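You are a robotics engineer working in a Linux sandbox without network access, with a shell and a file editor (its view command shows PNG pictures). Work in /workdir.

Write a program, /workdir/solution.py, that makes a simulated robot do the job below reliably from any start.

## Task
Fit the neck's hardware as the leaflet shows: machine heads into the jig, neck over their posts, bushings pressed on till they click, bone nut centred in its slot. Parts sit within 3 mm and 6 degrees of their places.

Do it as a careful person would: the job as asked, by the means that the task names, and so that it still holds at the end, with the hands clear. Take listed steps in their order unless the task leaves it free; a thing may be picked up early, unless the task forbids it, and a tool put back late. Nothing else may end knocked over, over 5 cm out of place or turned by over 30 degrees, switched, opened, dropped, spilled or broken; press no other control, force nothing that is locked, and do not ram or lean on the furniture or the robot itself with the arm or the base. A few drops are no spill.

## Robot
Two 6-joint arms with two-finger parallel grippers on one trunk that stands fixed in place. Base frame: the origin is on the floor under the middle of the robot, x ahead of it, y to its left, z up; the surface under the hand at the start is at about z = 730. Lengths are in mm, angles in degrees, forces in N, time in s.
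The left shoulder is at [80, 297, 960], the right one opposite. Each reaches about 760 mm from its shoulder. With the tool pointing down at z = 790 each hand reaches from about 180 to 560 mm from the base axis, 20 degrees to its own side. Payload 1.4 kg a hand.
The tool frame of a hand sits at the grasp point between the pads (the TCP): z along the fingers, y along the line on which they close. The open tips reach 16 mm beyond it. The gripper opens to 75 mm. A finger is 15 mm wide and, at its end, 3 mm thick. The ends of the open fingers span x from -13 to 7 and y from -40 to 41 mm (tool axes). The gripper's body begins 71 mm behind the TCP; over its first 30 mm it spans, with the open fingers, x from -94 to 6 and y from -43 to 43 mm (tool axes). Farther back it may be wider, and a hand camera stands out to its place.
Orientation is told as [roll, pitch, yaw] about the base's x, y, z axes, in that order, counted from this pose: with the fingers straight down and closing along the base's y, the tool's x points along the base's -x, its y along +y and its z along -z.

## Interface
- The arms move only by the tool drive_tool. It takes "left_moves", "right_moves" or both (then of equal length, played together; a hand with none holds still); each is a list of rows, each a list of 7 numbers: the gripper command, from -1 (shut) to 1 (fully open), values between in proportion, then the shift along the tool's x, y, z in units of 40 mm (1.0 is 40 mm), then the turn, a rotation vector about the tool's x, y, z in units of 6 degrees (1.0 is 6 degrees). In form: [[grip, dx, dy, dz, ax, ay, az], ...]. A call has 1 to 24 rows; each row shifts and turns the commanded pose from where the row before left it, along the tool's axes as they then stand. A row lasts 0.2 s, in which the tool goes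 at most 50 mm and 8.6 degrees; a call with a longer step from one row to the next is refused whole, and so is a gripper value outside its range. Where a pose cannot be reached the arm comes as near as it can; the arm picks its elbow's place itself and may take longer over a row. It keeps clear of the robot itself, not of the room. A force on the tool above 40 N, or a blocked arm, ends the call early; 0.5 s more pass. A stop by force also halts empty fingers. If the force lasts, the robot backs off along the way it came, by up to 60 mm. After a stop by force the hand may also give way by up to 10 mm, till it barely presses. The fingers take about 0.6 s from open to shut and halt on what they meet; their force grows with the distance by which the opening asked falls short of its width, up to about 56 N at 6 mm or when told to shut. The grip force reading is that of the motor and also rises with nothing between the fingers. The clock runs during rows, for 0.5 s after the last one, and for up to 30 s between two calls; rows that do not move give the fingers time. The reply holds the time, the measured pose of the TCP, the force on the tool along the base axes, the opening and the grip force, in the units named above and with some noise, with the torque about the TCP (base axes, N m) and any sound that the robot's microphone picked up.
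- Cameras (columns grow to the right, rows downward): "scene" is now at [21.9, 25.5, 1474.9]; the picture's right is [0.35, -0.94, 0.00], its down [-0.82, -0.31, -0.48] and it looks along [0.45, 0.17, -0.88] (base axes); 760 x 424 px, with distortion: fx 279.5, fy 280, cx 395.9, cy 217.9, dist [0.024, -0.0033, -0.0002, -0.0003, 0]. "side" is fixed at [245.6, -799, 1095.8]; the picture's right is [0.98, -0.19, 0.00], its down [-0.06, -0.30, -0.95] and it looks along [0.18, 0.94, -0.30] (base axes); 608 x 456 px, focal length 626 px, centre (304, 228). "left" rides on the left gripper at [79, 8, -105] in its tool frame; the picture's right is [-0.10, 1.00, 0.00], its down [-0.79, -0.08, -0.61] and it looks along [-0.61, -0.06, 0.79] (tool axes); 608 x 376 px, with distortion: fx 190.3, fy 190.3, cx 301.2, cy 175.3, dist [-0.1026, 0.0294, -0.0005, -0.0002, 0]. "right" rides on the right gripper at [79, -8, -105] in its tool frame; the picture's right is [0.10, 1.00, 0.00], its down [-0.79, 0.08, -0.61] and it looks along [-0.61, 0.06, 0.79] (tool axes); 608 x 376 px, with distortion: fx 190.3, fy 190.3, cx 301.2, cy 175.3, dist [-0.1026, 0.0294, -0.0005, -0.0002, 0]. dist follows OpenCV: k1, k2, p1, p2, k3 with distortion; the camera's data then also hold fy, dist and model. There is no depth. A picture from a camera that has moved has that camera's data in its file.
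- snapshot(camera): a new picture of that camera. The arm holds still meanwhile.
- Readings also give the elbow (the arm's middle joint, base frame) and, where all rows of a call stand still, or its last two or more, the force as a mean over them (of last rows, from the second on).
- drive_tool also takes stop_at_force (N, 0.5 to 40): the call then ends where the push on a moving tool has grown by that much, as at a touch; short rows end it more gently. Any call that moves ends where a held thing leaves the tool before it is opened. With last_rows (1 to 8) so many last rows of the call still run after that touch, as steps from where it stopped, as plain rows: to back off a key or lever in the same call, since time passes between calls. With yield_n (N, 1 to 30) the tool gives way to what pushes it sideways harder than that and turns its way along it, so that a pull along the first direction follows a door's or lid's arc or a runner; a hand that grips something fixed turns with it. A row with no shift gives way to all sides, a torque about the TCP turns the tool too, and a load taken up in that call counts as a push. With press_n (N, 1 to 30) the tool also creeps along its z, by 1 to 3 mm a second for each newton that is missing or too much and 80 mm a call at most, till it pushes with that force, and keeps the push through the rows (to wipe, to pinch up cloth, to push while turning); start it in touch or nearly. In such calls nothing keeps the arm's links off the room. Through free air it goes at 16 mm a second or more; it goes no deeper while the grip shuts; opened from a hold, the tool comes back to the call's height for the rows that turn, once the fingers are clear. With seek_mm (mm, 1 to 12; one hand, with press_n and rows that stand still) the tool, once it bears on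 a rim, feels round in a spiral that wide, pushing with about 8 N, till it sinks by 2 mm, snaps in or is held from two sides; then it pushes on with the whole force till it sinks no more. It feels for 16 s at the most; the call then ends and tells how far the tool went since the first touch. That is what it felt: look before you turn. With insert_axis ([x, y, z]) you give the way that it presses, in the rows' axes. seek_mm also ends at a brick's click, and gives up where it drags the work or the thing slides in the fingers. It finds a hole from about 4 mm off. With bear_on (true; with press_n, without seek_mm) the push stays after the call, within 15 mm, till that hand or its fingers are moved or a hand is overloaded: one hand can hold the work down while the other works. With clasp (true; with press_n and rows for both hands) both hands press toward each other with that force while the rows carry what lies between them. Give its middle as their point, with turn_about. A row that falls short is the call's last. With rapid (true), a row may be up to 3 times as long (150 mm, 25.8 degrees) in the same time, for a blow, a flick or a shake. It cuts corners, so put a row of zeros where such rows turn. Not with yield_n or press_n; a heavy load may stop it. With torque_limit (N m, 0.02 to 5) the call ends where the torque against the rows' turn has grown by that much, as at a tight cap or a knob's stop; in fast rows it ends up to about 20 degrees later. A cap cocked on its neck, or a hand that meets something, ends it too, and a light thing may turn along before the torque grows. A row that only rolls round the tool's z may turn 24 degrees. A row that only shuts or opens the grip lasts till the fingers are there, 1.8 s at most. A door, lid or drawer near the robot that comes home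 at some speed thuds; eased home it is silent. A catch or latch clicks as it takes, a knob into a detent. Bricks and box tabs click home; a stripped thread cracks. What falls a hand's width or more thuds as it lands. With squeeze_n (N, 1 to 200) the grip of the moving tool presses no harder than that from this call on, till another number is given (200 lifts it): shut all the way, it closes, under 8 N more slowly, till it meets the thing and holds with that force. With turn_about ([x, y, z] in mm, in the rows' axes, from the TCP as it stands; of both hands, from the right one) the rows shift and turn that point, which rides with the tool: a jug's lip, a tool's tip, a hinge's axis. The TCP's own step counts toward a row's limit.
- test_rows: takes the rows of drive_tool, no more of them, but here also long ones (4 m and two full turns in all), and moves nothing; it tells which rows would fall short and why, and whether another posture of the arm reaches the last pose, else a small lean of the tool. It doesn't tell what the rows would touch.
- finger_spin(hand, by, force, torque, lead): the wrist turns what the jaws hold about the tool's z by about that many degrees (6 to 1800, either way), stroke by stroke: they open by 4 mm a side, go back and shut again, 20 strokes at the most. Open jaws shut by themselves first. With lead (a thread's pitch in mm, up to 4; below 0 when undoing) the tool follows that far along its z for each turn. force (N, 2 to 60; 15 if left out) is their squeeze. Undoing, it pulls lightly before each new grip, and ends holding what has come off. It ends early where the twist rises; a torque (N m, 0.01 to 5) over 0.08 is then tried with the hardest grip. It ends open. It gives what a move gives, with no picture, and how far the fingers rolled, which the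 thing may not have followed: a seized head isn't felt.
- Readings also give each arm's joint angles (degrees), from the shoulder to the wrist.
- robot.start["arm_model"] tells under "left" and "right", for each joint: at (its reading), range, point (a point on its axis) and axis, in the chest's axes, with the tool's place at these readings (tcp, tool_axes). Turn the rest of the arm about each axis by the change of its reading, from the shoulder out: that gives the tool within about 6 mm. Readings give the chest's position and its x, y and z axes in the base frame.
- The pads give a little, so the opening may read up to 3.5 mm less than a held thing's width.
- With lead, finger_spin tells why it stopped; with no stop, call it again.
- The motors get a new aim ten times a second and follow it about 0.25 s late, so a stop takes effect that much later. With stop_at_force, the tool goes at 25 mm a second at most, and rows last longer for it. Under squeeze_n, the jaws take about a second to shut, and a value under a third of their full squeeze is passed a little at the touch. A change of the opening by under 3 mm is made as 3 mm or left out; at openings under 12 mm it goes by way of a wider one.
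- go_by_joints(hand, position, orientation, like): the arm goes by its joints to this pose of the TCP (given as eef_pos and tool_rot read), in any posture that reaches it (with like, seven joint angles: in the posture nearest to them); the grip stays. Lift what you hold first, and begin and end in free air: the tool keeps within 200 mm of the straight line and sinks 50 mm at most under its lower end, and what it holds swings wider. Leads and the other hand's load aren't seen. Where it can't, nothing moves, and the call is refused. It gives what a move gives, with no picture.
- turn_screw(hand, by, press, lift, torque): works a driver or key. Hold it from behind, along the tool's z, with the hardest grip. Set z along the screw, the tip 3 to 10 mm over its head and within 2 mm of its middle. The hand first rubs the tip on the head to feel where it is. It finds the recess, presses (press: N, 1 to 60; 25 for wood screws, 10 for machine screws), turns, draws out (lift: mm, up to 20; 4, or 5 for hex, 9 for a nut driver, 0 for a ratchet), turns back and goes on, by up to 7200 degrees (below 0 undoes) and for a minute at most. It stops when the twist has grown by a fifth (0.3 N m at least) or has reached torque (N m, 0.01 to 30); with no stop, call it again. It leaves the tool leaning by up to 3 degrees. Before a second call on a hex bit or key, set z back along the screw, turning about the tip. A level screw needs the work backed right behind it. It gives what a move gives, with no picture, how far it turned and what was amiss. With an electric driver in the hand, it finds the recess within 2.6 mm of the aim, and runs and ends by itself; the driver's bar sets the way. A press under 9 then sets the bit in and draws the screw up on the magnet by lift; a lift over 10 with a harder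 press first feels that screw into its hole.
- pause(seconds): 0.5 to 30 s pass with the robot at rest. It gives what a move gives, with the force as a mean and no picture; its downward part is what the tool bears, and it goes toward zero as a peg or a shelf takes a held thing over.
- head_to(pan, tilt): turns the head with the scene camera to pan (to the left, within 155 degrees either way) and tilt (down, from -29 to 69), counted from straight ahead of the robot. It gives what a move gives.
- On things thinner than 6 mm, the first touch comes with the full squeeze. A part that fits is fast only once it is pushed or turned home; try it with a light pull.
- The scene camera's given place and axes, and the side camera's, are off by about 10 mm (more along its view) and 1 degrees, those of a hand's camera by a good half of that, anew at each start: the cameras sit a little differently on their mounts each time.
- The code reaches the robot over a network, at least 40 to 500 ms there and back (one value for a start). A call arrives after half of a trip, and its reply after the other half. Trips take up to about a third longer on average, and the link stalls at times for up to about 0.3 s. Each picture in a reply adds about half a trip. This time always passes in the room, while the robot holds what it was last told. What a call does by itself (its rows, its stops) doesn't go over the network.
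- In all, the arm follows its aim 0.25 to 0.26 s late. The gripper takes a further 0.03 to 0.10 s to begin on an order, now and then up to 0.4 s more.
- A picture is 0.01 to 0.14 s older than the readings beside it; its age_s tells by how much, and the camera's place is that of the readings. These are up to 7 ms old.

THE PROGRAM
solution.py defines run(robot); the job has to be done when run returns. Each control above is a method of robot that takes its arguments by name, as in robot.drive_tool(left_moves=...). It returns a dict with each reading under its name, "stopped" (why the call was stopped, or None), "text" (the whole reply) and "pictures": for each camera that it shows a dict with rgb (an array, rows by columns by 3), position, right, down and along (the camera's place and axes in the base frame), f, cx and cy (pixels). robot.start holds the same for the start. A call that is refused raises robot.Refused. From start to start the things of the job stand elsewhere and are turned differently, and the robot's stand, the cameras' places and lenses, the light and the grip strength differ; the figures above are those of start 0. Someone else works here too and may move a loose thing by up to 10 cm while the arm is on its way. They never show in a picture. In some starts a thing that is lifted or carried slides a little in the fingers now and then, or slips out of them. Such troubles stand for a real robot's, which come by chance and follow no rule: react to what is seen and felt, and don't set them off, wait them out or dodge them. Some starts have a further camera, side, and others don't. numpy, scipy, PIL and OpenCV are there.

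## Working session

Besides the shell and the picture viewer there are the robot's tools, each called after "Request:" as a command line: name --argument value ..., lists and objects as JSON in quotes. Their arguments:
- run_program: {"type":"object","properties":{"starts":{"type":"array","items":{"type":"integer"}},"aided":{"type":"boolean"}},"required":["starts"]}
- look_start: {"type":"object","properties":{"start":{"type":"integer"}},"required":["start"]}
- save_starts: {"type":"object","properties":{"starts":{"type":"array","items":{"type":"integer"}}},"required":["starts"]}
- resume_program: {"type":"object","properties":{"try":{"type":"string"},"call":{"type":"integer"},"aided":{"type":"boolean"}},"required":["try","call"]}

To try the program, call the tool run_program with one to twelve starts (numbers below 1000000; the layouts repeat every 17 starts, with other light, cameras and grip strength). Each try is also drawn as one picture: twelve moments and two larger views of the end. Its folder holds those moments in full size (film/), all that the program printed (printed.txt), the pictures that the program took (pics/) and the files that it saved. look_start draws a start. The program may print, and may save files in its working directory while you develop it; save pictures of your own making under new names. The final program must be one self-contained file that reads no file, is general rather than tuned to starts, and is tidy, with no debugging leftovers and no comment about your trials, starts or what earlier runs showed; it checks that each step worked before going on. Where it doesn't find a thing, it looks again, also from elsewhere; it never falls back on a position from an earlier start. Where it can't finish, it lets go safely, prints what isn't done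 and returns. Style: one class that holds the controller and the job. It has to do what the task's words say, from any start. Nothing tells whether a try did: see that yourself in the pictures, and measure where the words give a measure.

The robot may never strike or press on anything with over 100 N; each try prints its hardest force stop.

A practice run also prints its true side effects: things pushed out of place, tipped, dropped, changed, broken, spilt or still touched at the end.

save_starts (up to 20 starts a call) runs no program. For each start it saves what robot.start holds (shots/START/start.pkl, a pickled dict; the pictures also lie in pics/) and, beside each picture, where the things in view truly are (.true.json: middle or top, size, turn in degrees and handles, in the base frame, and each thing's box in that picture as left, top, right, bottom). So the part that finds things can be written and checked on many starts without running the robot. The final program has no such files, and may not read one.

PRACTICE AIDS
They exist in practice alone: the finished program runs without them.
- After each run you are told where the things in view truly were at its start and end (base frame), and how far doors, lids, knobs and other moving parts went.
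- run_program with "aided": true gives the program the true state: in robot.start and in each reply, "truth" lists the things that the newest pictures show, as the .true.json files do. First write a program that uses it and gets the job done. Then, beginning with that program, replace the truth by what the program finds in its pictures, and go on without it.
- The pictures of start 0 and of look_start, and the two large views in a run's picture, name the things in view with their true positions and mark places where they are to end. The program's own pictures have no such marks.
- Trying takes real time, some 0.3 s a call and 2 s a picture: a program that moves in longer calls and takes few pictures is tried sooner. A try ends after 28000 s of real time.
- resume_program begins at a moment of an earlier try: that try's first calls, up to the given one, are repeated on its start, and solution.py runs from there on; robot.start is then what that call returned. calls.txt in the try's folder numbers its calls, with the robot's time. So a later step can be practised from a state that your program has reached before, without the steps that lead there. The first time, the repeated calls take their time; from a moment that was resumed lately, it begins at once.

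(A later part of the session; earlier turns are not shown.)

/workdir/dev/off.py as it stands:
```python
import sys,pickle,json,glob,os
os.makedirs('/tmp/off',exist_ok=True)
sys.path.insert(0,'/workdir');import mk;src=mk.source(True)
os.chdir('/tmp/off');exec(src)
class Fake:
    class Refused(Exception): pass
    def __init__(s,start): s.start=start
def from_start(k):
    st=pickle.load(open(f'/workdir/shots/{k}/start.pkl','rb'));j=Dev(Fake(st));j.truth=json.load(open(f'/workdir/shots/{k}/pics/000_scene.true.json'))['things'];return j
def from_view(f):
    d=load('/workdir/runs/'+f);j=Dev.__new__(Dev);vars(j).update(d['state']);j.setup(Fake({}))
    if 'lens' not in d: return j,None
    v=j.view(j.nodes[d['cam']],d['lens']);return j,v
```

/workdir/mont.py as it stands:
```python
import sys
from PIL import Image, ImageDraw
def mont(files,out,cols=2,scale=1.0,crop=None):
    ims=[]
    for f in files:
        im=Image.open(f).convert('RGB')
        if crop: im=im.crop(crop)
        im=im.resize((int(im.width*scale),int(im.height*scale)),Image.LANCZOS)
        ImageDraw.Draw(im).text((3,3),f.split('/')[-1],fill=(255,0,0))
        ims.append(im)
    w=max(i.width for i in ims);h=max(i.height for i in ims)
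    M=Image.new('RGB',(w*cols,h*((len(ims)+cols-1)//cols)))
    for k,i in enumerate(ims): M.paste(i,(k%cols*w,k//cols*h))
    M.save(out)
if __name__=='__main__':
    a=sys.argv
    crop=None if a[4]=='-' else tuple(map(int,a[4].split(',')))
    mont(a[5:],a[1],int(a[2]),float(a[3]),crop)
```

```bash
cd /workdir && wc -l src/* && cat src/h_job.py
```

```text
  102 src/a_geom.py
  227 src/b_shapes.py
  191 src/c_image.py
   77 src/c_kinds.py
  276 src/d_state.py
  248 src/e_motion.py
  211 src/f_find.py
   96 src/g_plan.py
  372 src/h_job.py
 1800 total
    # ---- carrying parts

    def other(self, hand):
        return self.hands[hand is self.hands[0]]

    def make_way(self, hand):
        if self.other(hand) is not self.watcher:
            self.park(self.other(hand))

    def see(self, hand, part, base=None):
        """Looks for a part with a hand's camera, and with the other's if that one watches."""
        view = self.look(hand)
        if self.watcher:
            self.look(self.watcher)
        if base is not None and base.name == HEAD.name:
            self.track(view, base, play=0.5)
        if part is self.neck or part is self.jig:
            return True
        if part.parent is hand and part.kind is not HEAD:   # the fingers hide too much to doubt the grip
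            if part.kind is BUSHING:
                self.track(view, part, play=3.0)
            return True
        return self.track(view, part) or self.track(view, part, play=9.0)

    def expect(self, hand, part):
        if not (self.see(hand, part) or part.faint):
            part.found = False
            raise RuntimeError("a %s is not where it was" % part.name)

    def holds(self, hand, part):
        return part.kind.width[0] < self.opening(hand) < part.kind.width[1]

    def watch_held(self, hand, part, shift, base=None):
        self.loosen(part, shift)
        if not (self.holds(hand, part) and self.see(hand, part, base)):
            raise RuntimeError("a %s is not in the fingers as it should be" % part.name)

    def reach_for(self, hand, thing, grip, pad, opening, depth):
        """Brings the open fingers round a thing, looking again on the way."""
        self.make_way(hand)
        hand.grip = opening / 37.5 - 1
        self.travel(hand, flat(z=55) @ self.place(thing) @ grip)
        self.expect(hand, thing)
        if thing.name == HEAD.name:
            self.find_lean(hand, thing)
        allowance = 0.0
        for _ in range(4):
            self.move(hand, self.over(hand, self.place(thing) @ grip, 18), step=12.0)
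            self.expect(hand, thing)
            goal = self.place(thing) @ grip
            if self.solve(hand, goal)[1] > 1:
                break
            self.trim(hand, goal, pad, 0.7)
            for _ in range(2):
                self.lower(hand, flat(z=allowance) @ goal, pad)
                too_low = gap(goal, self.place(hand))[2]
                if too_low > -depth:
                    break
            if abs(too_low) < depth:
                return
            allowance += np.clip(0.6 * too_low, -1, 2)
        raise RuntimeError("the fingers do not get round a %s" % thing.name)

    def pick(self, hand, part, grip):
        sort = part.kind
        self.reach_for(hand, part, grip, sort.pad, part.opening, sort.depth)
        base, part.seat, part.faint = part.parent, None, False
        self.attach(part, hand)
        hand.lead[LOAD] += sort.weight
        hand.lead_cover[LOAD, LOAD] += (0.1 * sort.weight) ** 2
        self.set_fingers(hand, 0)
        if not self.holds(hand, part):
            part.found = False
            self.release(hand, part, base)
            raise RuntimeError("the fingers did not close on a %s" % part.name)
        if part is not self.neck:
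            self.square_up(part)
        self.loosen(part, 0.6)
        self.rise(hand, 20)
        self.watch_held(hand, part, 0.2)

    def release(self, hand, part, base):
        self.attach(part, base)
        hand.lead[LOAD] -= part.kind.weight
        self.set_fingers(hand, part.opening)
        self.rise(hand, 25)

    def lay(self, hand, part, spot):
        """Puts a held part down at a place on the board."""
        def goal(height):
            return self.place(self.board) @ flat(z=height) @ spot @ invert(part.local)

        self.travel(hand, goal(25))
        self.loosen(part, 0.3)
        self.see(hand, part)
        self.move(hand, self.over(hand, goal(0), 8), step=8.0)
        self.lower(hand, goal(-1), part.local[:3, 3], 3.0, False)
        self.release(hand, part, self.board)
        self.suppose(part, self.board, flat(*(part.local - spot)[:2, 3]) @ spot, spread(0.2, 0.1))
        self.loosen(part, 1.5)

    def put(self, hand, part, base, seat):
        """Lowers a held part into a seat, trying a little aside where it does not go in, and lets go."""
        sort = part.kind

        def goal(height, aside=(0, 0)):
            shift = flat(yaw=yaw_of(self.pinch(part))) @ flat(*aside)
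            return self.place(base) @ seat @ flat(*shift[:2, 3], height) @ invert(part.local)

        self.travel(hand, goal(sort.entry + 25))
        self.watch_held(hand, part, 0.3, base)
        for aside in (ASIDES[:6, ::-1] * 0.6 if part is self.nut else ASIDES) * sort.aim:
            q, miss = self.solve(hand, goal(sort.entry))
            if miss > 1 or q[2] < WORKING_ELBOW:
                break
            self.move(hand, self.over(hand, goal(sort.entry, aside), 7), step=6.0)
            for _ in range(3):
                self.watch_held(hand, part, 0.1, base)
                if self.trim(hand, goal(sort.entry, aside), part.local[:3, 3], sort.aim) < sort.recheck:
                    break
            self.lower(hand, goal(sort.entry - 3, aside), part.local[:3, 3], sort.entry - 3 + sort.overrun, False)
            self.loosen(self.jig, 0.3)
            x, y, z = (invert(seat) @ self.between(base, part)[0])[:3, 3]
            if z < sort.home and np.hypot(x, y) < 4 and self.holds(hand, part):
                return self.release(hand, part, base)
            self.rise(hand, 15)
            self.loosen(part, 0.5)
        raise RuntimeError("a %s does not go into its place" % part.name)

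    def sits(self, part, seat):
        off = np.abs(untwist(invert(seat) @ part.local))
        return (off < spread(2.2, 1.0 if part is self.neck else 5.0)).all()

    def nut_is_centred(self, hand):
        """Finds by its ends where the nut stands along its slot."""
        def tried(x):
            self.suppose(self.nut, self.neck, flat(x) @ NUT_SEAT, SEATED[NUT.name])
            return self.match(view, [self.nut])

        if abs(self.nut.local[1, 3] - NUT_SLOT[1]) > 2.5:
            return False
        view, self.nut.form = self.look(hand), NUT_IN_SLOT
        result = tried(max(range(-8, 9, 2), key=lambda x: tried(x).share[0]))
        self.nut.form, self.nut.found = NUT.forms[0], result.share[0] > 0.6
        if self.nut.found:
            self.learn(*result.lesson)
        return self.nut.found and abs(self.nut.local[0, 3]) < NUT_PLAY

    def carry_on(self, part, base, seat, keep_clear=None):
        """One carry of a part toward a seat. Tells whether the part sits there now."""
        hand, grip, frame, local = self.plan(part, base, seat, keep_clear)
        if part is self.neck:
            self.watcher = self.other(hand)
        self.pick(hand, part, grip)
        if frame is self.board:
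            self.lay(hand, part, local)
            return False
        self.put(hand, part, base, local)
        if part.kind is not BUSHING:
            self.doubt(part, spread(0.7, 0.2 if part is self.neck else 1.5))
            self.expect(hand, part)
            if not (self.nut_is_centred(hand) if part is self.nut else self.sits(part, seat)):
                return False
        part.seat = seat
        self.suppose(part, base, local, SEATED[part.name])
        return True

    # ---- mishaps

    def set_down(self, hand, part, tipped=np.eye(4)):
        """Gets rid of a held part: the neck goes back where it lay, another onto the free felt, tipped if asked."""
        spots = np.array([self.neck_rest] if part is self.neck else
                         [spot @ flat(yaw=yaw) @ tipped for spot, fits in self.free_spots(part, [], tipped)
                          for yaw in YAWS[fits]])
        goals = self.place(self.board) @ spots @ invert(part.local)
        ways = np.linalg.norm(gap(goals, self.place(hand)) / spread(300, 120), axis=1)
        index = next((i for i, in cheapest(self.effort(hand, goals) + ways, len(goals))
                      if not self.clashes(part, goals[i:i + 1])[0] and self.in_reach(hand, goals[i])), None)
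        if index is not None:
            return self.lay(hand, part, spots[index])
        spot = pose(spots[ways.argmin(), :3, 3], self.between(self.board, part)[0][:3, :3])
        self.lay(hand, part, flat(z=spot[2, 3] - carry(spot, part.form.corners)[:, 2].min()) @ spot)
        part.found = False

    def stand_up(self, part):
        """Tips a fallen part toward upright by tilting the hand, or first takes it to where there is room for that."""
        poses = self.place(part) @ part.kind.tipping
        hand, goal = self.easiest(self.hands, poses, np.where(self.clashes(part, poses), np.inf, 0))
        if hand is None:
            self.carry_on(part, self.board, flat())
        else:
            grip = invert(self.place(part)) @ goal
            tipped = pose(axes=about(grip[:3, 1], -part.kind.tip * np.sign(grip[2, 0])))
            self.pick(hand, part, grip)
            self.set_down(hand, part, flat(z=-carry(tipped, part.form.corners)[:, 2].min()) @ tipped)
        part.found = False

    def empty_hands(self):
        self.watcher = None
        for part in self.parts:
            hand = part.parent
            if hand.errors is not None and self.opening(hand) > part.kind.width[0]:
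                self.set_down(hand, part)
            elif hand.errors is not None:
                part.found = False
                self.release(hand, part, self.board)

    def persist(self, step):
        """Repeats a step till it tells that it is done. Clears up after mishaps and finds what they lost."""
        trouble = "it does not stay in its place"
        for _ in range(TRIES):
            try:
                self.empty_hands()
                self.find_lost()
                toppled = [part for part in self.parts if part.kind.tip]
                if toppled:
                    self.stand_up(toppled[0])
                elif step():
                    return
            except RuntimeError as error:
                trouble = error
        raise RuntimeError(trouble)

    # ---- the job

    def survey(self):
        for hand in self.hands:
            self.calibrate_camera(hand, self.view(hand.camera, self.robot.start["pictures"][hand.name]))
        for hand in self.hands:
            self.take_aim(hand)
        self.persist(lambda: True)

    def draw_jig_near(self):
        """Pulls the jig by a pocket as far as its far pockets need to come into reach."""
        far = carry(self.place(self.jig), [(POST_ROW, y, 0) for y in (-POST_PITCH, 0, POST_PITCH)])
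        reach = np.min([np.linalg.norm((far - hand.pivots[0])[:, :2], axis=1) for hand in self.hands], 0).max()
        way = min(reach - EASY_REACH, MOST_PULL + (self.jig.local - self.jig_rest)[0, 3])
        if way < 12:
            return True
        swept = [(self.jig.form, self.jig.local @ flat(x=-share * way)) for share in (0.5, 1.0, 1.2)]
        for head in self.heads:
            if heights(swept, carry(self.between(self.board, head)[0], head.form.corners))[0].max() > 0:
                seat = next(seat for form, seat in HEAD_SEATS if form is head.form)
                return self.carry_on(head, self.jig, seat, keep_clear=swept)
        hand, goal = self.easiest(self.hands, self.place(self.jig) @ JIG_GRIPS, 0.0)
        if hand is None:
            raise RuntimeError("the jig is out of reach")
        self.reach_for(hand, self.jig, invert(self.place(self.jig)) @ goal, FINGER_CORNER, POST_PITCH, 2.0)
        self.set_fingers(hand, 0)
        start, pull = self.place(hand), 0.0
        try:
            while self.opening(hand) > 20 and pull < way + 50 and gap(start, self.place(hand))[0] < way - 4:
                pull += way - gap(start, self.place(hand))[0]
                self.follow(hand, self.line(hand, hand.q, flat(-pull, 0, -2) @ start, 6.0), False)
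        finally:
            moved = gap(self.place(hand), start)
            self.jig.local = flat(*moved[:2]) @ self.jig.local @ flat(yaw=moved[0] / 530 / DEG)
            self.doubt(self.jig, LYING * [3, 3, 0, 0, 0, 1.5])
            self.command(hand, [self.lead(hand, hand.q)] * 2)
            self.set_fingers(hand, POST_PITCH)
            self.rise(hand, 40)
        self.look(hand)
        return False

    def fit_head(self):
        """One step toward filling the jig's next empty pocket. Tells whether a head sits in it."""
        loose = [head for head in self.heads if head.seat is None]
        form, seat = next((form, seat) for form, seat in HEAD_SEATS
                          if all(head.seat is not seat for head in self.heads))
        fitting = [head for head in loose if head.form is form]
        if not fitting:
            for head in loose:
                head.found = False
            raise RuntimeError("the machine heads are not three of each hand")

        def order(head):
            seen = self.between(self.jig, head)[0]
            return abs(seen[0, 3]) > 50, abs(wrap(yaw_of(seen) - yaw_of(seat)))   # first any that lies on the jig

        return self.carry_on(min(fitting, key=order), self.jig, seat)

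    def fit_heads(self):
        while any(head.seat is None for head in self.heads):
            self.persist(self.fit_head)

    def fit_neck(self):
        """Checks the heads from above with the right hand, which stays to watch the neck go over their posts."""
        view = self.look_down_at(carry(self.between(self.board, self.jig)[0], (-20, -30, 40)), self.hands[1:], 130.0)
        if view is not None and abs(self.between(self.jig, self.neck)[0][0, 3]) > 80:
            for head in self.heads:
                head.found = self.track(view, head)
                if not (head.found and self.sits(head, head.seat)):
                    head.seat = None
        if any(head.seat is None for head in self.heads):
            self.fit_heads()
            return False
        return self.carry_on(self.neck, self.jig, NECK_SEAT)

    def press(self, bushing):
        """Presses a bushing's flange with the corners of both fingers, one on each side of the post."""
        def goal(axes):
            return holding(carry(self.place(bushing), (0, 0, 10)), FINGER_CORNER, axes)

        hand, first = self.easiest(self.hands, goal(LEVEL_GRIPS), np.where(TILTS > 5, (TILTS - 12) / 12, np.inf) ** 2)
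        if hand is None:
            raise RuntimeError("a bushing is out of reach")
        axes = first[:3, :3]
        self.make_way(hand)
        hand.grip = PRESS_OPENING / 37.5 - 1
        self.travel(hand, flat(z=35) @ first)
        seen = self.match(self.look(hand), [bushing])
        if bushing.presses and seen.length[0] > 6 and seen.share[0] < 0.4:
            bushing.seat, bushing.found, bushing.presses = None, False, 0
            raise RuntimeError("a bushing is not on its post")
        self.move(hand, self.over(hand, goal(axes), 16), step=12.0)
        self.look(hand)
        self.trim(hand, goal(axes), FINGER_CORNER, 0.6)
        self.lower(hand, goal(axes), FINGER_CORNER, 3.0, False)
        if gap(self.place(hand), goal(axes))[2] < 7.5:
            self.push(hand, FINGER_CORNER, min(FIRST_PRESS + 3 * bushing.presses, HARDEST_PRESS))
        bushing.presses += 1
        self.loosen(self.jig, 0.5)
        self.rise(hand, 22)

    def fit_bushing(self, head):
        """One step toward a pressed bushing on a head's post. Tells whether it has clicked."""
        bushing = next((part for part in self.bushings if part.parent is head and part.seat is not None), None)
        if bushing is None:
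            bushing = min((part for part in self.bushings if part.seat is None),
                          key=lambda part: np.linalg.norm(self.between(head, part)[0][:3, 3]))
            self.click_heard = False
            if not self.carry_on(bushing, head, BUSHING_SEAT):
                return False
        if not (self.click_heard or bushing.clicked):
            self.press(bushing)
        bushing.clicked |= self.click_heard
        return bushing.clicked

    def work(self):
        if self.jig_rest is None:
            self.survey()
        if all(head.seat is None for head in self.heads):
            self.persist(self.draw_jig_near)
        self.fit_heads()
        if self.neck.seat is None:
            self.persist(self.fit_neck)
            for head in self.heads:
                self.doubt(head, SEATED[HEAD.name])
        for head in sorted(self.heads, key=lambda head: -head.local[0, 3]):
            self.persist(lambda: self.fit_bushing(head))
        if self.nut.seat is None:
            self.persist(lambda: self.carry_on(self.nut, self.neck, NUT_SEAT))

    def finish(self):
        """Lets go of everything, takes the hands away, and prints what is not done."""
        for step in (self.empty_hands, self.empty_hands, *(lambda hand=hand: self.park(hand) for hand in self.hands)):
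            try:
                step()
            except RuntimeError as trouble:
                print("While clearing away:", trouble)
        for part in self.parts:
            if part.seat is None or part.kind is BUSHING and not part.clicked:
                print("Not done: a %s is not fitted." % part.name)


def run(robot):
    job = Job(robot)
    try:
        job.work()
    except RuntimeError as trouble:
        print("Giving up:", trouble)
    job.finish()
```

```bash
cd /workdir && grep -vE "^    (moved|match )|   choose" runs/045_start109/log.txt | awk '/call=214/{f=1} f' | head -70 | cut -c1-220; ls runs/045_start109/im | head -200 | tr '\n' ' '; cat src/f_find.py
```

```text
VIEW 49 right t=491.9 call=214 cpu=65 [611.2 2.0 817.8 y28 t39]
      bass9 True [79.5 -210.8 14.6 y-3.4 l1.1] 
CARRIED bass9 True
MARK carry call=214 t=491.9
PLAN bass10 [425.5 -173.0 735.4 y-24.1 l8.1] right from [425.7 -177.7 770.9 y4 t12] to boar5 [474.2 -121.3 775.5 y31 t15] cpu 2.4
VIEW 50 right t=502.2 call=218 cpu=68 [426.5 -175.5 825.9 y4 t12]
      bass10 True [-111.3 -383.2 -9.2 y-24.7 l2.7] 
VIEW 51 right t=505.8 call=220 cpu=69 [435.5 -173.3 786.5 y6 t17]
      bass10 True [-111.3 -383.4 -9.0 y-24.7 l2.1] 
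    trim 2.2 -> [-0.17  0.42] yaw -0.31 2 kicks [1.1 1.5 1.2 1.7 1.6 1.2]
   in hand bass10 [1.42 0.22 0.86]
    fingers 0 -> 4.6
VIEW 52 right t=518.1 call=226 cpu=70 [423.6 -176.5 786.8 y6 t13]
      bass10 True [-114.4 -383.6 9.7 y-25.0 l3.0] 
VIEW 53 right t=523.7 call=228 cpu=71 [476.0 -119.0 801.5 y32 t14]
      bass10 True [-59.7 -328.5 25.0 y-0.0 l0.3] 
   release bass10 on boar5 [-59.3 -327.4 7.6 y0.1 l0.7] w 4.6
    fingers 32 -> 32.4
CARRIED bass10 False
MARK carry call=232 t=535.2
PLAN bass10 [476.5 -117.2 739.9 y1.4 l0.0] right from [472.6 -119.5 774.4 y31 t35] to jig6 [606.3 -36.6 789.2 y28 t35] cpu 2.5
VIEW 54 right t=541.8 call=235 cpu=75 [474.4 -118.1 831.4 y32 t36]
      bass10 False [-59.3 -327.4 0.0 y-0.0 l0.0] 
      bass10 False [-59.3 -327.4 0.0 y-0.0 l0.0] 
TROUBLE a machine head is not where it was call 235 view 54
MARK trouble call=235 t=541.8
SEARCH [ -59.26 -327.37    0.  ]
VIEW 55 right t=548.6 call=238 cpu=76 [467.5 -123.3 861.2 y30 t5]
MARK carry call=238 t=548.6
PLAN bass13 [502.9 -25.0 739.9 y-73.6 l0.0] right from [498.9 -22.8 774.4 y-29 t35] to jig6 [606.8 -37.6 789.2 y43 t35] cpu 2.0
VIEW 56 right t=561.0 call=242 cpu=81 [498.8 -21.4 827.7 y-28 t35]
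      bass13 False [-30.4 -235.9 0.0 y-75.0 l0.0] 
      bass13 False [-30.4 -235.9 0.0 y-75.0 l0.0] 
TROUBLE a machine head is not where it was call 242 view 56
MARK trouble call=242 t=561.0
SEARCH [ -30.36 -235.94    0.  ]
VIEW 57 right t=570.0 call=246 cpu=82 [475.6 -40.4 854.4 y30 t15]
VIEW 58 left t=591.0 call=251 cpu=90 [474.6 35.7 854.6 y-30 t15]
VIEW 59 right t=613.6 call=256 cpu=100 [416.1 -58.6 860.2 y45 t5]
VIEW 60 right t=622.0 call=259 cpu=106 [489.8 -118.8 857.8 y30 t11]
VIEW 61 right t=637.1 call=262 cpu=117 [559.2 -72.0 847.5 y30 t25]
VIEW 62 left t=662.0 call=266 cpu=131 [411.4 84.4 859.4 y-30 t5]
VIEW 63 left t=671.5 call=270 cpu=134 [552.7 95.0 846.5 y-15 t25]
VIEW 64 right t=689.5 call=274 cpu=143 [435.6 -175.8 861.1 y30 t-5]
VIEW 65 left t=706.0 call=279 cpu=148 [479.2 156.2 860.0 y-15 t10]
VIEW 66 right t=720.5 call=283 cpu=153 [567.8 -187.7 852.8 y15 t20]
VIEW 67 left t=745.8 call=288 cpu=166 [418.5 208.5 860.0 y-15 t0]
VIEW 68 left t=758.7 call=292 cpu=174 [557.3 225.2 854.7 y-15 t20]
VIEW 69 left t=766.2 call=296 cpu=177 [483.4 281.5 858.0 y-0 t5]
VIEW 70 left t=773.1 call=299 cpu=180 [423.3 341.1 857.4 y15 t-5]
VIEW 71 left t=782.1 call=303 cpu=183 [553.7 343.1 852.3 y-0 t20]
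VIEW 72 left t=791.2 call=307 cpu=187 [412.1 466.6 859.7 y30 t-0]
VIEW 73 left t=799.2 call=311 cpu=190 [540.8 460.1 848.4 y15 t25]
TROUBLE a machine head is not to be found call 311 view 73
MARK trouble call=311 t=799.2
SEARCH [ 98.83 313.03  12.03]
VIEW 74 left t=806.0 call=314 cpu=194 [563.8 498.2 843.3 y30 t30]
VIEW 75 left t=812.3 call=317 cpu=197 [542.2 459.7 852.1 y15 t26]
VIEW 76 left t=820.9 call=321 cpu=200 [552.3 341.4 852.5 y-0 t20]
VIEW 77 left t=827.5 call=324 cpu=203 [410.2 467.8 858.1 y30 t-0]
VIEW 78 left t=835.1 call=327 cpu=206 [483.8 281.3 859.8 y0 t5]
VIEW 79 left t=842.7 call=330 cpu=210 [423.8 341.6 856.7 y15 t-5]
VIEW 80 left t=852.2 call=334 cpu=213 [557.1 221.7 853.9 y-15 t20]
VIEW 81 left t=860.6 call=338 cpu=216 [417.1 208.8 859.1 y-15 t-0]
VIEW 82 left t=873.7 call=342 cpu=224 [479.7 155.2 859.0 y-15 t10]
VIEW 83 left t=883.7 call=346 cpu=229 [551.2 98.2 849.9 y-15 t25]
VIEW 84 left t=894.3 call=349 cpu=237 [412.2 81.7 860.5 y-30 t5]
VIEW 85 left t=903.2 call=353 cpu=240 [474.3 35.9 856.5 y-30 t15]
VIEW 86 right t=925.7 call=357 cpu=251 [559.7 -72.8 846.5 y30 t25]
VIEW 87 right t=944.5 call=360 cpu=266 [416.0 -60.2 859.0 y45 t5]
000.jpg 000.pkl 001.jpg 001.pkl 002.jpg 002.pkl 003.jpg 003.pkl 004.jpg 004.pkl 005.jpg 005.pkl 006.jpg 006.pkl 007.jpg 007.pkl 008.jpg 008.pkl 009.jpg 009.pkl 010.jpg 010.pkl 011.jpg 011.pkl 012.jpg 012.pkl 013.jpg 013.pkl 014.jpg 014.pkl 015.jpg 015.pkl 016.jpg 016.pkl 017.jpg 017.pkl 018.jpg 018.pkl 019.jpg 019.pkl 020.jpg 020.pkl 021.jpg 021.pkl 022.jpg 022.pkl 023.jpg 023.pkl 024.jpg 024.pkl 025.jpg 025.pkl 026.jpg 026.pkl 027.jpg 027.pkl 028.jpg 028.pkl 029.jpg 029.pkl 030.jpg 030.pkl 031.jpg 031.pkl 032.jpg 032.pkl 033.jpg 033.pkl 034.jpg 034.pkl 035.jpg 035.pkl 036.jpg 036.pkl 037.jpg 037.pkl 038.jpg 038.pkl 039.jpg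 039.pkl 040.jpg 040.pkl 041.jpg 041.pkl 042.jpg 042.pkl 043.jpg 043.pkl 044.jpg 044.pkl 045.jpg 045.pkl 046.jpg 046.pkl 047.jpg 047.pkl 048.jpg 048.pkl 049.jpg 049.pkl 050.jpg 050.pkl 051.jpg 051.pkl 052.jpg 052.pkl 053.jpg 053.pkl 054.jpg 054.pkl 055.jpg 055.pkl 056.jpg 056.pkl 057.jpg 057.pkl 058.jpg 058.pkl 059.jpg 059.pkl 060.jpg 060.pkl 061.jpg 061.pkl 062.jpg 062.pkl 063.jpg 063.pkl 064.jpg 064.pkl 065.jpg 065.pkl 066.jpg 066.pkl 067.jpg 067.pkl 068.jpg 068.pkl 069.jpg 069.pkl 070.jpg 070.pkl 071.jpg 071.pkl 072.jpg 072.pkl 073.jpg 073.pkl 074.jpg 074.pkl 075.jpg 075.pkl 076.jpg 076.pkl 077.jpg 077.pkl 078.jpg 078.pkl 079.jpg 079.pkl 080.jpg 080.pkl 081.jpg 081.pkl 082.jpg 082.pkl 083.jpg 083.pkl 084.jpg 084.pkl 085.jpg 085.pkl 086.jpg 086.pkl 087.jpg 087.pkl 088.jpg 088.pkl 089.jpg 089.pkl 090.jpg 090.pkl 091.jpg 091.pkl 092.jpg 092.pkl 093.jpg 093.pkl 094.jpg 094.pkl 095.jpg 095.pkl 096.jpg 096.pkl 097.jpg 097.pkl 098.jpg 098.pkl 099.jpg 099.pkl     # ---- finding things

    def find_lost(self):
        """Finds every thing whose place is not known: at first all of them, later what has moved."""
        if not (self.neck.found and self.jig.found):
            self.overview()
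        small = [part for part in self.parts if part is not self.neck]
        if self.jig_rest is None:
            self.search(small)
            self.neck_rest, self.jig_rest = self.neck.local, self.jig.local
            self.stands = [(stand_shape(part.name), part.local) for part in self.parts if part.kind is not HEAD]
        for part in small:
            if not part.found:
                sort, last = part.kind, self.between(self.board, part)[0][:3, 3]
                self.search([part], last)
                if part.name == BUSHING.name:
                    self.see_how_it_lies(part)
                part.faint = part.kind is sort and np.linalg.norm(part.local[:3, 3] - last) < 3   # it never moved

    def overview(self):
        """Finds the board, the neck and the jig with the head's camera."""
        for hand in self.hands:
            self.park(hand)
        sought = [thing for thing in (self.board, self.neck, self.jig) if not thing.found]
        for direction in (None, (15, 58), (-15, 58), (0, 45), (40, 50), (-40, 50)):
            if direction:
                self.take(self.robot.head_to(pan=direction[0], tilt=direction[1]))
            view = self.view(self.head_camera)
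            self.suppose(self.head_camera, None, camera_pose(view.lens), spread((10, 10, 15), 1.0))
            if self.find_big_things(view):
                return
            for thing in sought:
                thing.found = False
        raise RuntimeError("the board, the jig or the neck is not to be seen")

    def find_big_things(self, view):
        first = not self.board.found
        if first:
            level = flat(450, 0, TABLE_HEIGHT + BOARD_THICKNESS)
            felt = felt_in(view, invert(self.place(view.camera)) @ level)
            if felt is None:
                return False
            self.suppose(self.board, None, level @ felt, spread((5, 5, 3), (0.05, 0.05, 0.5)))
            self.board.found = True
        else:
            self.track(view, self.board)
        for thing, height, top in ((self.neck, NECK_BLOCKS, 19), (self.jig, 0, 12)):
            if thing.found:
                continue
            frame = self.between(view.camera, self.board)[0] @ flat(z=height + top)
            yaws = np.add.outer((0, 180), np.arange(-30, 31, 1.5)).ravel()
            taken = [self.between(self.board, other)[0] for other in (self.neck, self.jig) if other.found]
            places = [place for _, _, place in
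                      sightings(view, frame, (340, 500), 4.0, yaws, RED, [stamp(thing.form, 4.0, 12)])
                      if not first or all(abs(carry(invert(other) @ place, (0, 250, 0))[0]) > 50 for other in taken)]
            if not places:
                return False
            self.suppose(thing, self.board, flat(z=height) @ places[0], np.zeros(6))
            self.doubt(thing, spread((4, 6, 0.3), (0.03, 0.03, 1)), flat(y=250))
            if thing is self.neck and not first:   # it may have come off its blocks
                self.doubt(thing, spread((0, 0, 8), (2, 3, 0)), flat(y=250))
            thing.found = True
        self.track(view, self.neck, self.jig)
        if first:
            for thing in (self.neck, self.jig):
                self.attach(thing, None)
            self.doubt(self.board, LYING * [10, 10, 0, 0, 0, 1.5])
            for thing in (self.neck, self.jig):
                self.attach(thing, self.board)
            self.track(view, self.board)
        return (self.match(view, [self.board, self.jig, self.neck]).share > (0.75, 0.65, 0.55)).all()

    def look_down_at(self, point, hands=None, distance=120.0, tilt=-5.0):
        """Brings a camera over a point of the board, with the hand as near to this tilt as the arms allow."""
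        poses = holding(carry(self.place(self.board), point), (0, 0, distance), LEVEL_GRIPS)
        hand, goal = self.easiest(hands or self.hands, poses, ((TILTS - tilt) / 20) ** 2)
        if hand is None:
            return None
        self.make_way(hand)
        hand.grip = 1.0
        self.travel(hand, goal)
        return self.look(hand)

    def search(self, parts, near=None):
        """Looks over the board from one place after another till these parts are all found."""
        stations = [(-30, y, 0) for y in (-320, -190, -60, 70)]
        stations += [(x, y, 0) for x in (-110, 70) for y in (-390, -260, -130, 0, 130, 260)]
        if near is not None:
            stations = [(*near[:2], 0)] + sorted(stations, key=lambda at: np.linalg.norm(at - near))
        for station in stations:
            view = None if all(part.found for part in parts) else self.look_down_at(station)
            if view is not None:
                for sort in (HEAD, BUSHING, NUT) + (() if near is None else (HEAD_ON_SIDE,)):
                    self.find_parts(view, sort, parts, station, near is None)
        for part in parts:
            if not part.found:
                raise RuntimeError("a %s is not to be found" % part.name)

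    def find_parts(self, view, sort, parts, station, as_laid_out):
        """Finds as many of these parts as show as one kind in a picture round a point of the board."""
        parts, tried, dismissed = [part for part in parts if part.name == sort.name and not part.found], [], []
        if not parts:
            return
        level = flat(*station[:2], sort.level + STAND_HEIGHT * (as_laid_out and sort is not HEAD))
        stamps = [stamp(form, 1.5, 6) for form in sort.forms]
        eye = self.between(self.board, view.camera)[0]
        yaws = np.arange(0, sort.yaw_range, 7.5) - 90 * (sort is NUT)
        for score, number, seen in sightings(view, invert(eye) @ level, (150, 150), 1.5, yaws, sort.tint, stamps):
            if not parts or len(tried) > 7 or score < sort.likeness:
                break
            points = carry(level @ seen, sort.forms[number].points)
            middle = points.mean(0)
            if (sum(np.linalg.norm(middle - at) < 12 for at in tried) > 1
                    or any(np.linalg.norm(middle - at) < 8 for at in dismissed)):
                continue
            others = [thing for thing in self.things[1:] if as_laid_out or thing.name not in ("jig", "neck")]
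            hidden = cast(self.scene(view.camera)[-2:], np.zeros(3), carry(invert(eye), points))[0] < 1
            if hidden.mean() > 0.05 or heights(self.on_board(others), points)[0].max() > -20:
                dismissed.append(middle)
                continue
            tried.append(middle)
            parts[0].kind, parts[0].form = sort, sort.forms[number]
            guesses = self.guesses(parts[0], level @ seen, eye[:3, 3], as_laid_out)
            if (self.choose(view, parts[0], guesses, sort.share)
                    or sort is BUSHING and not as_laid_out and self.lies_on_its_side(view, parts[0], middle)):
                parts = parts[1:]

    def on_board(self, things):
        """Things as shapes with their poses in the board's frame."""
        return [(thing.form, self.between(self.board, thing)[0]) for thing in things]

    def obstacles(self, ignored):
        return self.stands + self.on_board(thing for thing in self.things if thing is not ignored)

    def ground_under(self, part, place):
        """Points of a part's underside at a pose on the board, and the height of what lies under each."""
        points = carry(place, part.form.skin[part.form.skin[:, 2] < 7.5])
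        return points, np.maximum(heights(self.obstacles(part), points)[0], -BOARD_THICKNESS)

    def guesses(self, part, seen, eye, as_laid_out):
        """The ways in which a part may lie whose top shows at a pose: (shape, pose, sigma)."""
        sort, ray = part.kind, seen[:3, 3] - eye
        upright = seen @ flat(z=-sort.level)
        if as_laid_out and sort is not HEAD:
            return [(sort.forms[0], upright, spread((2.5, 2.5, 0.1), (0.5, 0.5, 4 * (sort is NUT))))]
        points, ground = self.ground_under(part, upright)
        leans, sigma = [np.zeros(3)], spread((2.5, 2.5, 0.2), (0.2, 0.2, 5 * (sort is not BUSHING)))
        if sort is HEAD and np.ptp(ground) > 2:
            axis = np.cross((ground - ground.mean()) @ points, UP)
            leans, sigma = np.outer((0, 10, 20), axis / (np.linalg.norm(axis) + 1e-9) * DEG), LEANING
        found = []
        for lean in leans:
            place = pose(upright[:3, 3], turn(lean) @ upright[:3, :3])
            points, ground = self.ground_under(part, place)
            rise = (ground - points[:, 2]).max()
            found += [(form, pose(ray * rise / ray[2]) @ place, sigma) for form in sort.forms]
        return found

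    def choose(self, view, part, guesses, least_share, favour_first=1.0):
        """Takes the guess that fits a picture best as a part's place, if it fits well enough."""
        def tried(form, place, sigma):
            part.kind, part.form = form.kind, form
            self.suppose(part, self.board, place, np.zeros(6))
            self.doubt(part, sigma, pose(form.points.mean(0)))
            return self.match(view, [part])

        results = [tried(*guess) for guess in guesses]
        scores = [result.share[0] * result.length[0] ** 0.4 * (result.share[0] > least_share) for result in results]
        scores[0] *= favour_first
        best = int(np.argmax(scores))
        part.found = scores[best] > 0 and results[best].length[0] > 20
        if part.found:
            self.learn(*tried(*guesses[best]).lesson)
            part.found = not (part is self.nut and self.like_a_fret(part))
        return part.found

    def find_lean(self, hand, head):
        """Tries leans to all sides for a head on uneven ground, whose post shows well only from near."""
        if head.parent is self.board and np.ptp(self.ground_under(head, head.local)[1]) > 2:
            places = head.local @ flat(8, 0, 9) @ pose(axes=turn(LEANS)) @ flat(-8, 0, -9)
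            guesses = [(head.form, head.local, spread(1, 1))] + [(head.form, place, LEANING) for place in places]
            if not self.choose(self.look(hand), head, guesses, 0.5, favour_first=1.17):
                raise RuntimeError("a leaning machine head is not where it was")

    def lies_on_its_side(self, view, bushing, point):
        """Tells by its outline whether a bushing lies on its side near a point of the felt, and takes its place."""
        middle = flat(*point[:2], 5)
        shapes = [(sort.forms[0], flat(z=-5, yaw=yaw))
                  for sort, yaws in ((BUSHING, [0]), (BUSHING_ON_TOP, [0]), (BUSHING_ON_SIDE, YAWS)) for yaw in yaws]
        misfits, shifts = outline_fits(view, self.between(view.camera, self.board)[0] @ middle, shapes)
        best = int(np.argmin(misfits))
        bushing.found = misfits[best] < min(0.08, 0.75 * min(misfits[:2]))
        if bushing.found:
            bushing.kind, bushing.form = BUSHING_ON_SIDE, shapes[best][0]
            self.suppose(bushing, self.board, middle @ shifts[best] @ shapes[best][1], spread((1, 1, 0.2), (1, 1, 5)))
        return bushing.found

    def see_how_it_lies(self, bushing):
        """Tells from near whether a strayed bushing lies on its side, stands, or is upside down."""
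        point = bushing.local[:3, 3]
        guesses = [(sort.forms[0], flat(*point), spread((2, 2, 0.2), (0.2, 0.2, 0)))
                   for sort in (BUSHING, BUSHING_ON_TOP)]
        view = self.look_down_at(point, distance=85.0, tilt=-10.0 if bushing.kind.tip else 10.0)
        if view and not (self.choose(view, bushing, guesses, 0.75) or self.lies_on_its_side(view, bushing, point)
                         or self.choose(view, bushing, guesses, 0.5)):
            raise RuntimeError("a bushing is not to be made out")

    def like_a_fret(self, part):
        seen = self.between(self.neck, part)[0]
        return abs(seen[0, 3]) < 30 and seen[1, 3] > 105 and abs(seen[0, 0]) > 0.97
```

```bash
cd /workdir && cat dev/ov.py; cat dev/y2.py; cat dev/zoom.py; cat src/g_plan.py
```

```text
exec(open('/workdir/dev/off.py').read())
def truth_at(j,key,xy):
    T=min([t for t in j.truth if key in t['name']],key=lambda t:np.linalg.norm(t['centre'][:2]-np.array(xy)))
    return T,carry(invert(flat(*j.bc,739)),T['centre'])
def crop(j,v,part,r,size=(60,48),k=6,text=''):
    p=carry(j.between(v.camera,part)[0],part.form.points.mean(0));u=project(v.lens,p)
    im=cv2.resize(cv2.getRectSubPix(np.ascontiguousarray(v.lens['rgb'][...,::-1]),size,tuple(map(float,u))),None,fx=k,fy=k,interpolation=cv2.INTER_CUBIC)
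    if r is not None and r.lesson is not None:
        for q,h in zip(r.pixels,r.hits):
            w=(q-u+(np.array(size)-1)/2+.5)*k;cv2.circle(im,(int(w[0]),int(w[1])),2,(0,0,255) if h>.5 else (255,0,0),-1)
    cv2.putText(im,text,(3,12),0,.45,(0,255,255));return im
def sheet(ims,cols,f='/workdir/v/a.png'):
    while len(ims)%cols: ims.append(ims[0]*0)
    cv2.imwrite(f,np.vstack([np.hstack(ims[i:i+cols]) for i in range(0,len(ims),cols)]))
def big(j,v): j.track(v,*[t for t in(j.board,j.jig,j.neck) if t.found])
MAXSEARCH=6
MAXTROUBLE=6
def script(j):
    j.work();j.finish();P('FINISHED')
# zoom.py out  run:name:x,y ...   best views of a place (true base frame)
exec(open('/workdir/dev/off.py').read())
rows=[]
for a in sys.argv[2:]:
    run,key,xy=a.split(':');xy=np.array(eval(xy),float);c=[]
    for f in sorted(glob.glob(f'/workdir/runs/{run}/im/[0-9]*.pkl'))[-40:]:
        j,v=from_view(f[14:])
        T=[t for t in (j.truth or []) if key in t['name'] and np.linalg.norm(t['centre'][:2]-xy)<4]
        if not T or v.camera.parent is None: continue
        j.track(v,*[t for t in(j.board,j.jig,j.neck) if t.found])
        p=carry(invert(j.place(v.camera))@j.place(j.board)@invert(flat(*j.bc,739)),T[0]['centre'])
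        if not in_picture(v.lens,p[None],40)[0]: continue
        if cast(j.scene(v.camera)[-2:],np.zeros(3),p[None])[0][0]<1: continue
        c.append((np.linalg.norm(p),f[-7:-4],project(v.lens,p),v.lens['rgb'],T[0]))
    c=sorted(c,key=lambda x:x[0])[:4];ims=[]
    print(a,[x[1] for x in c],c and {k:c[0][4][k] for k in('centre','yaw','tilt','size','foot_top_z')})
    for d,n,u,rgb,t in c:
        im=cv2.getRectSubPix(np.ascontiguousarray(rgb[...,::-1]),(100,80),tuple(map(float,u)));im=cv2.resize(im,None,fx=4,fy=4,interpolation=cv2.INTER_CUBIC);cv2.putText(im,run+' '+n,(3,12),0,.45,(0,0,255));ims.append(im)
    rows.append(np.hstack(ims+[np.zeros((320,400,3),'u1')]*(4-len(ims))))
cv2.imwrite('/workdir/'+sys.argv[1],np.vstack(rows))
    # ---- planning

    def effort(self, hand, poses):
        """How hard each pose is for an arm; infinite out of its reach."""
        cost = np.full(poses.shape[:-2], np.inf)
        near = np.linalg.norm((poses[..., :3, 3] - hand.pivots[0])[..., :2], axis=-1) < 680
        if near.any():
            q, miss = self.solve(hand, poses[near])
            q = q / DEG
            cost[near] = np.where(miss < 0.5, (np.maximum(65 - q[:, 2], 0) / 13) ** 2 + ((q[:, 4] - 90) / 40) ** 2
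                                  + (q[:, 5] / 75) ** 2 + ((q[:, 1] - 30) / 50) ** 2, np.inf)
        return cost

    def in_reach(self, hand, *goals):
        """Asks the robot whether a hand can go to these poses, each of them from above."""
        aim, rows = hand.aim, []
        for stop in (flat(z=height) @ goal for goal in goals for height in (60, 0, 60)):
            stop = self.nominal_tool(hand, self.solve(hand, stop)[0])[0]
            rows.append([hand.grip] + (untwist(invert(aim) @ stop) / spread(40, 6)).tolist())
            aim = stop
        try:
            return "robot's body" not in self.robot.test_rows(**{hand.name + "_moves": rows})["text"]
        except self.robot.Refused:
            return True

    def easiest(self, hands, poses, awkward):
        """The hand and the one of these poses that go best together, or twice None."""
        for index in cheapest(np.array([self.effort(hand, poses) for hand in hands]) + awkward):
            if self.in_reach(hands[index[0]], poses[index[1:]]):
                return hands[index[0]], poses[index[1:]]
        return None, None

    def clashes(self, part, poses):
        """For each tool pose at a part, whether the hand would meet another thing, open or as it closes."""
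        gripper, hit = gripper_shape(part.opening, with_camera=True), np.zeros(len(poses), bool)
        corners = np.vstack([gripper.corners, gripper_shape(part.kind.width[1]).corners])
        for thing in self.things:
            seen = invert(poses) @ self.place(thing)
            if thing is part or thing is part.parent is self.neck or not len(poses):
                continue
            points = thing.form.points[np.linalg.norm(carry(seen[0], thing.form.points), axis=1) < 170]
            if len(points) and thing is not self.board:
                hit |= (distance(gripper, carry(seen, points[::1 + len(points) // 250])) < 2.5).any(-1)
            if len(points) or thing is self.board:
                hit |= (distance(thing.form, carry(invert(seen), corners)) < 0.5).any(-1)
        return hit

    def free_spots(self, part, keep_clear, tipped=np.eye(4)):
        """Places on the felt to put a part down at, each with the yaws at which it fits there."""
        cell, half = 3.0, np.array(BOARD_HALF) + 45
        x, y = (np.arange(-size, size, cell) for size in half)
        bare = np.abs(heights(self.obstacles(part) + keep_clear, grid_of(x, y))[0]) < 1
        room = cv2.distanceTransform(bare.astype("u1"), cv2.DIST_L2, 5) * cell
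        footprints = carry(flat(yaw=YAWS) @ tipped, part.form.corners)[..., :2]
        for row in np.arange(-330, 331, 45.0):
            spots = grid_of(np.arange(-150, 151, 10.0), np.array([row]))[0]
            cells = ((spots[:, None, None, :2] + footprints + half) / cell + 0.5).astype(int)
            fits = room[cells[..., 1], cells[..., 0]].min(-1) > 14
            best = np.argmax(fits.sum(1) - np.abs(carry(self.place(self.board), spots)[:, 0] - 380) / 15)
            if fits[best].any():
                yield flat(*spots[best]), fits[best]

    def plan(self, part, base, seat, keep_clear=None):
        """The next carry of a part on its way to a seat on a base: hand, grip, and base and pose to end at.

        With shapes to keep clear, or if it does not stand level, it goes to a free place on the felt."""
        sort, hands = part.kind, self.hands[:1] if part is self.neck else self.hands

        def efforts(frame):
            """By the part's turn at this pose, hand, grip's yaw and grip's tilt."""
            plain = np.array([self.effort(hand, frame @ sort.grips) for hand in hands])
            return np.array([np.roll(plain, -k, 1) for k in range(len(YAWS))])

        start = efforts(self.place(part))[0] / 2 + sort.awkward / 3
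        able = np.isfinite(start).any(0)
        able[able] = ~self.clashes(part, self.place(part) @ sort.grips[able])
        start[:, ~able] = np.inf
        final = efforts(self.place(base) @ seat) + sort.awkward
        final[~sort.turns] = np.inf
        aside = keep_clear or part is not self.neck and lean_of(self.between(self.board, part)[0]) > 4
        targets, costs = [(base, seat)], [start + final + (np.inf if aside else 0)]
        if costs[0].min() > RELAY_COST + 1 and part is not self.neck:
            for spot, fits in self.free_spots(part, keep_clear or []):
                there = efforts(self.place(self.board) @ spot) / 2 + sort.awkward / 3
                onward = np.where(fits, np.minimum((there + final.min(0)).min((1, 2, 3)), 50), np.inf)
                targets.append((self.board, spot))
                costs.append(start + there + onward[:, None, None, None] + RELAY_COST)
        for target, k, h, *g in cheapest(np.array(costs)):
            frame, local = targets[target][0], targets[target][1] @ flat(yaw=YAWS[k])
            grip = sort.grips[tuple(g)]
            begin, end = self.place(part) @ grip, self.place(frame) @ local @ grip
            if not (target and self.clashes(part, end[None])[0]) and self.in_reach(hands[h], begin, end):
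                return hands[h], grip, frame, local
        part.opening = min(sort.opening, sort.width[1] + 5)   # it may be hemmed in
        raise RuntimeError("no way to carry a %s" % part.name)
```

```bash
cd /workdir && python mont.py v/a.png 2 1.3 - runs/045_start109/im/053.jpg runs/045_start109/im/054.jpg runs/045_start109/im/055.jpg runs/045_start109/im/056.jpg runs/045_start109/im/057.jpg runs/045_start109/im/060.jpg && cat > /tmp/t.py <<'E'
exec(open('/workdir/dev/ov.py').read())
for n in (46,47,48,49,50,51,52,53,54,55,56,57,60):
    j,v=from_view('045_start109/im/%03d.pkl'%n)
    print(n,[(t['name'][-14:],np.round(t['centre']).tolist(),round(t['yaw']),round(t.get('tilt',0))) for t in (j.truth or []) if 'head' in t['name'] or 'machine' in t['name']])
E
python /tmp/t.py
```

```text
46 []
47 []
48 []
49 []
50 []
51 []
52 []
53 []
54 []
55 []
56 []
57 []
60 []
```

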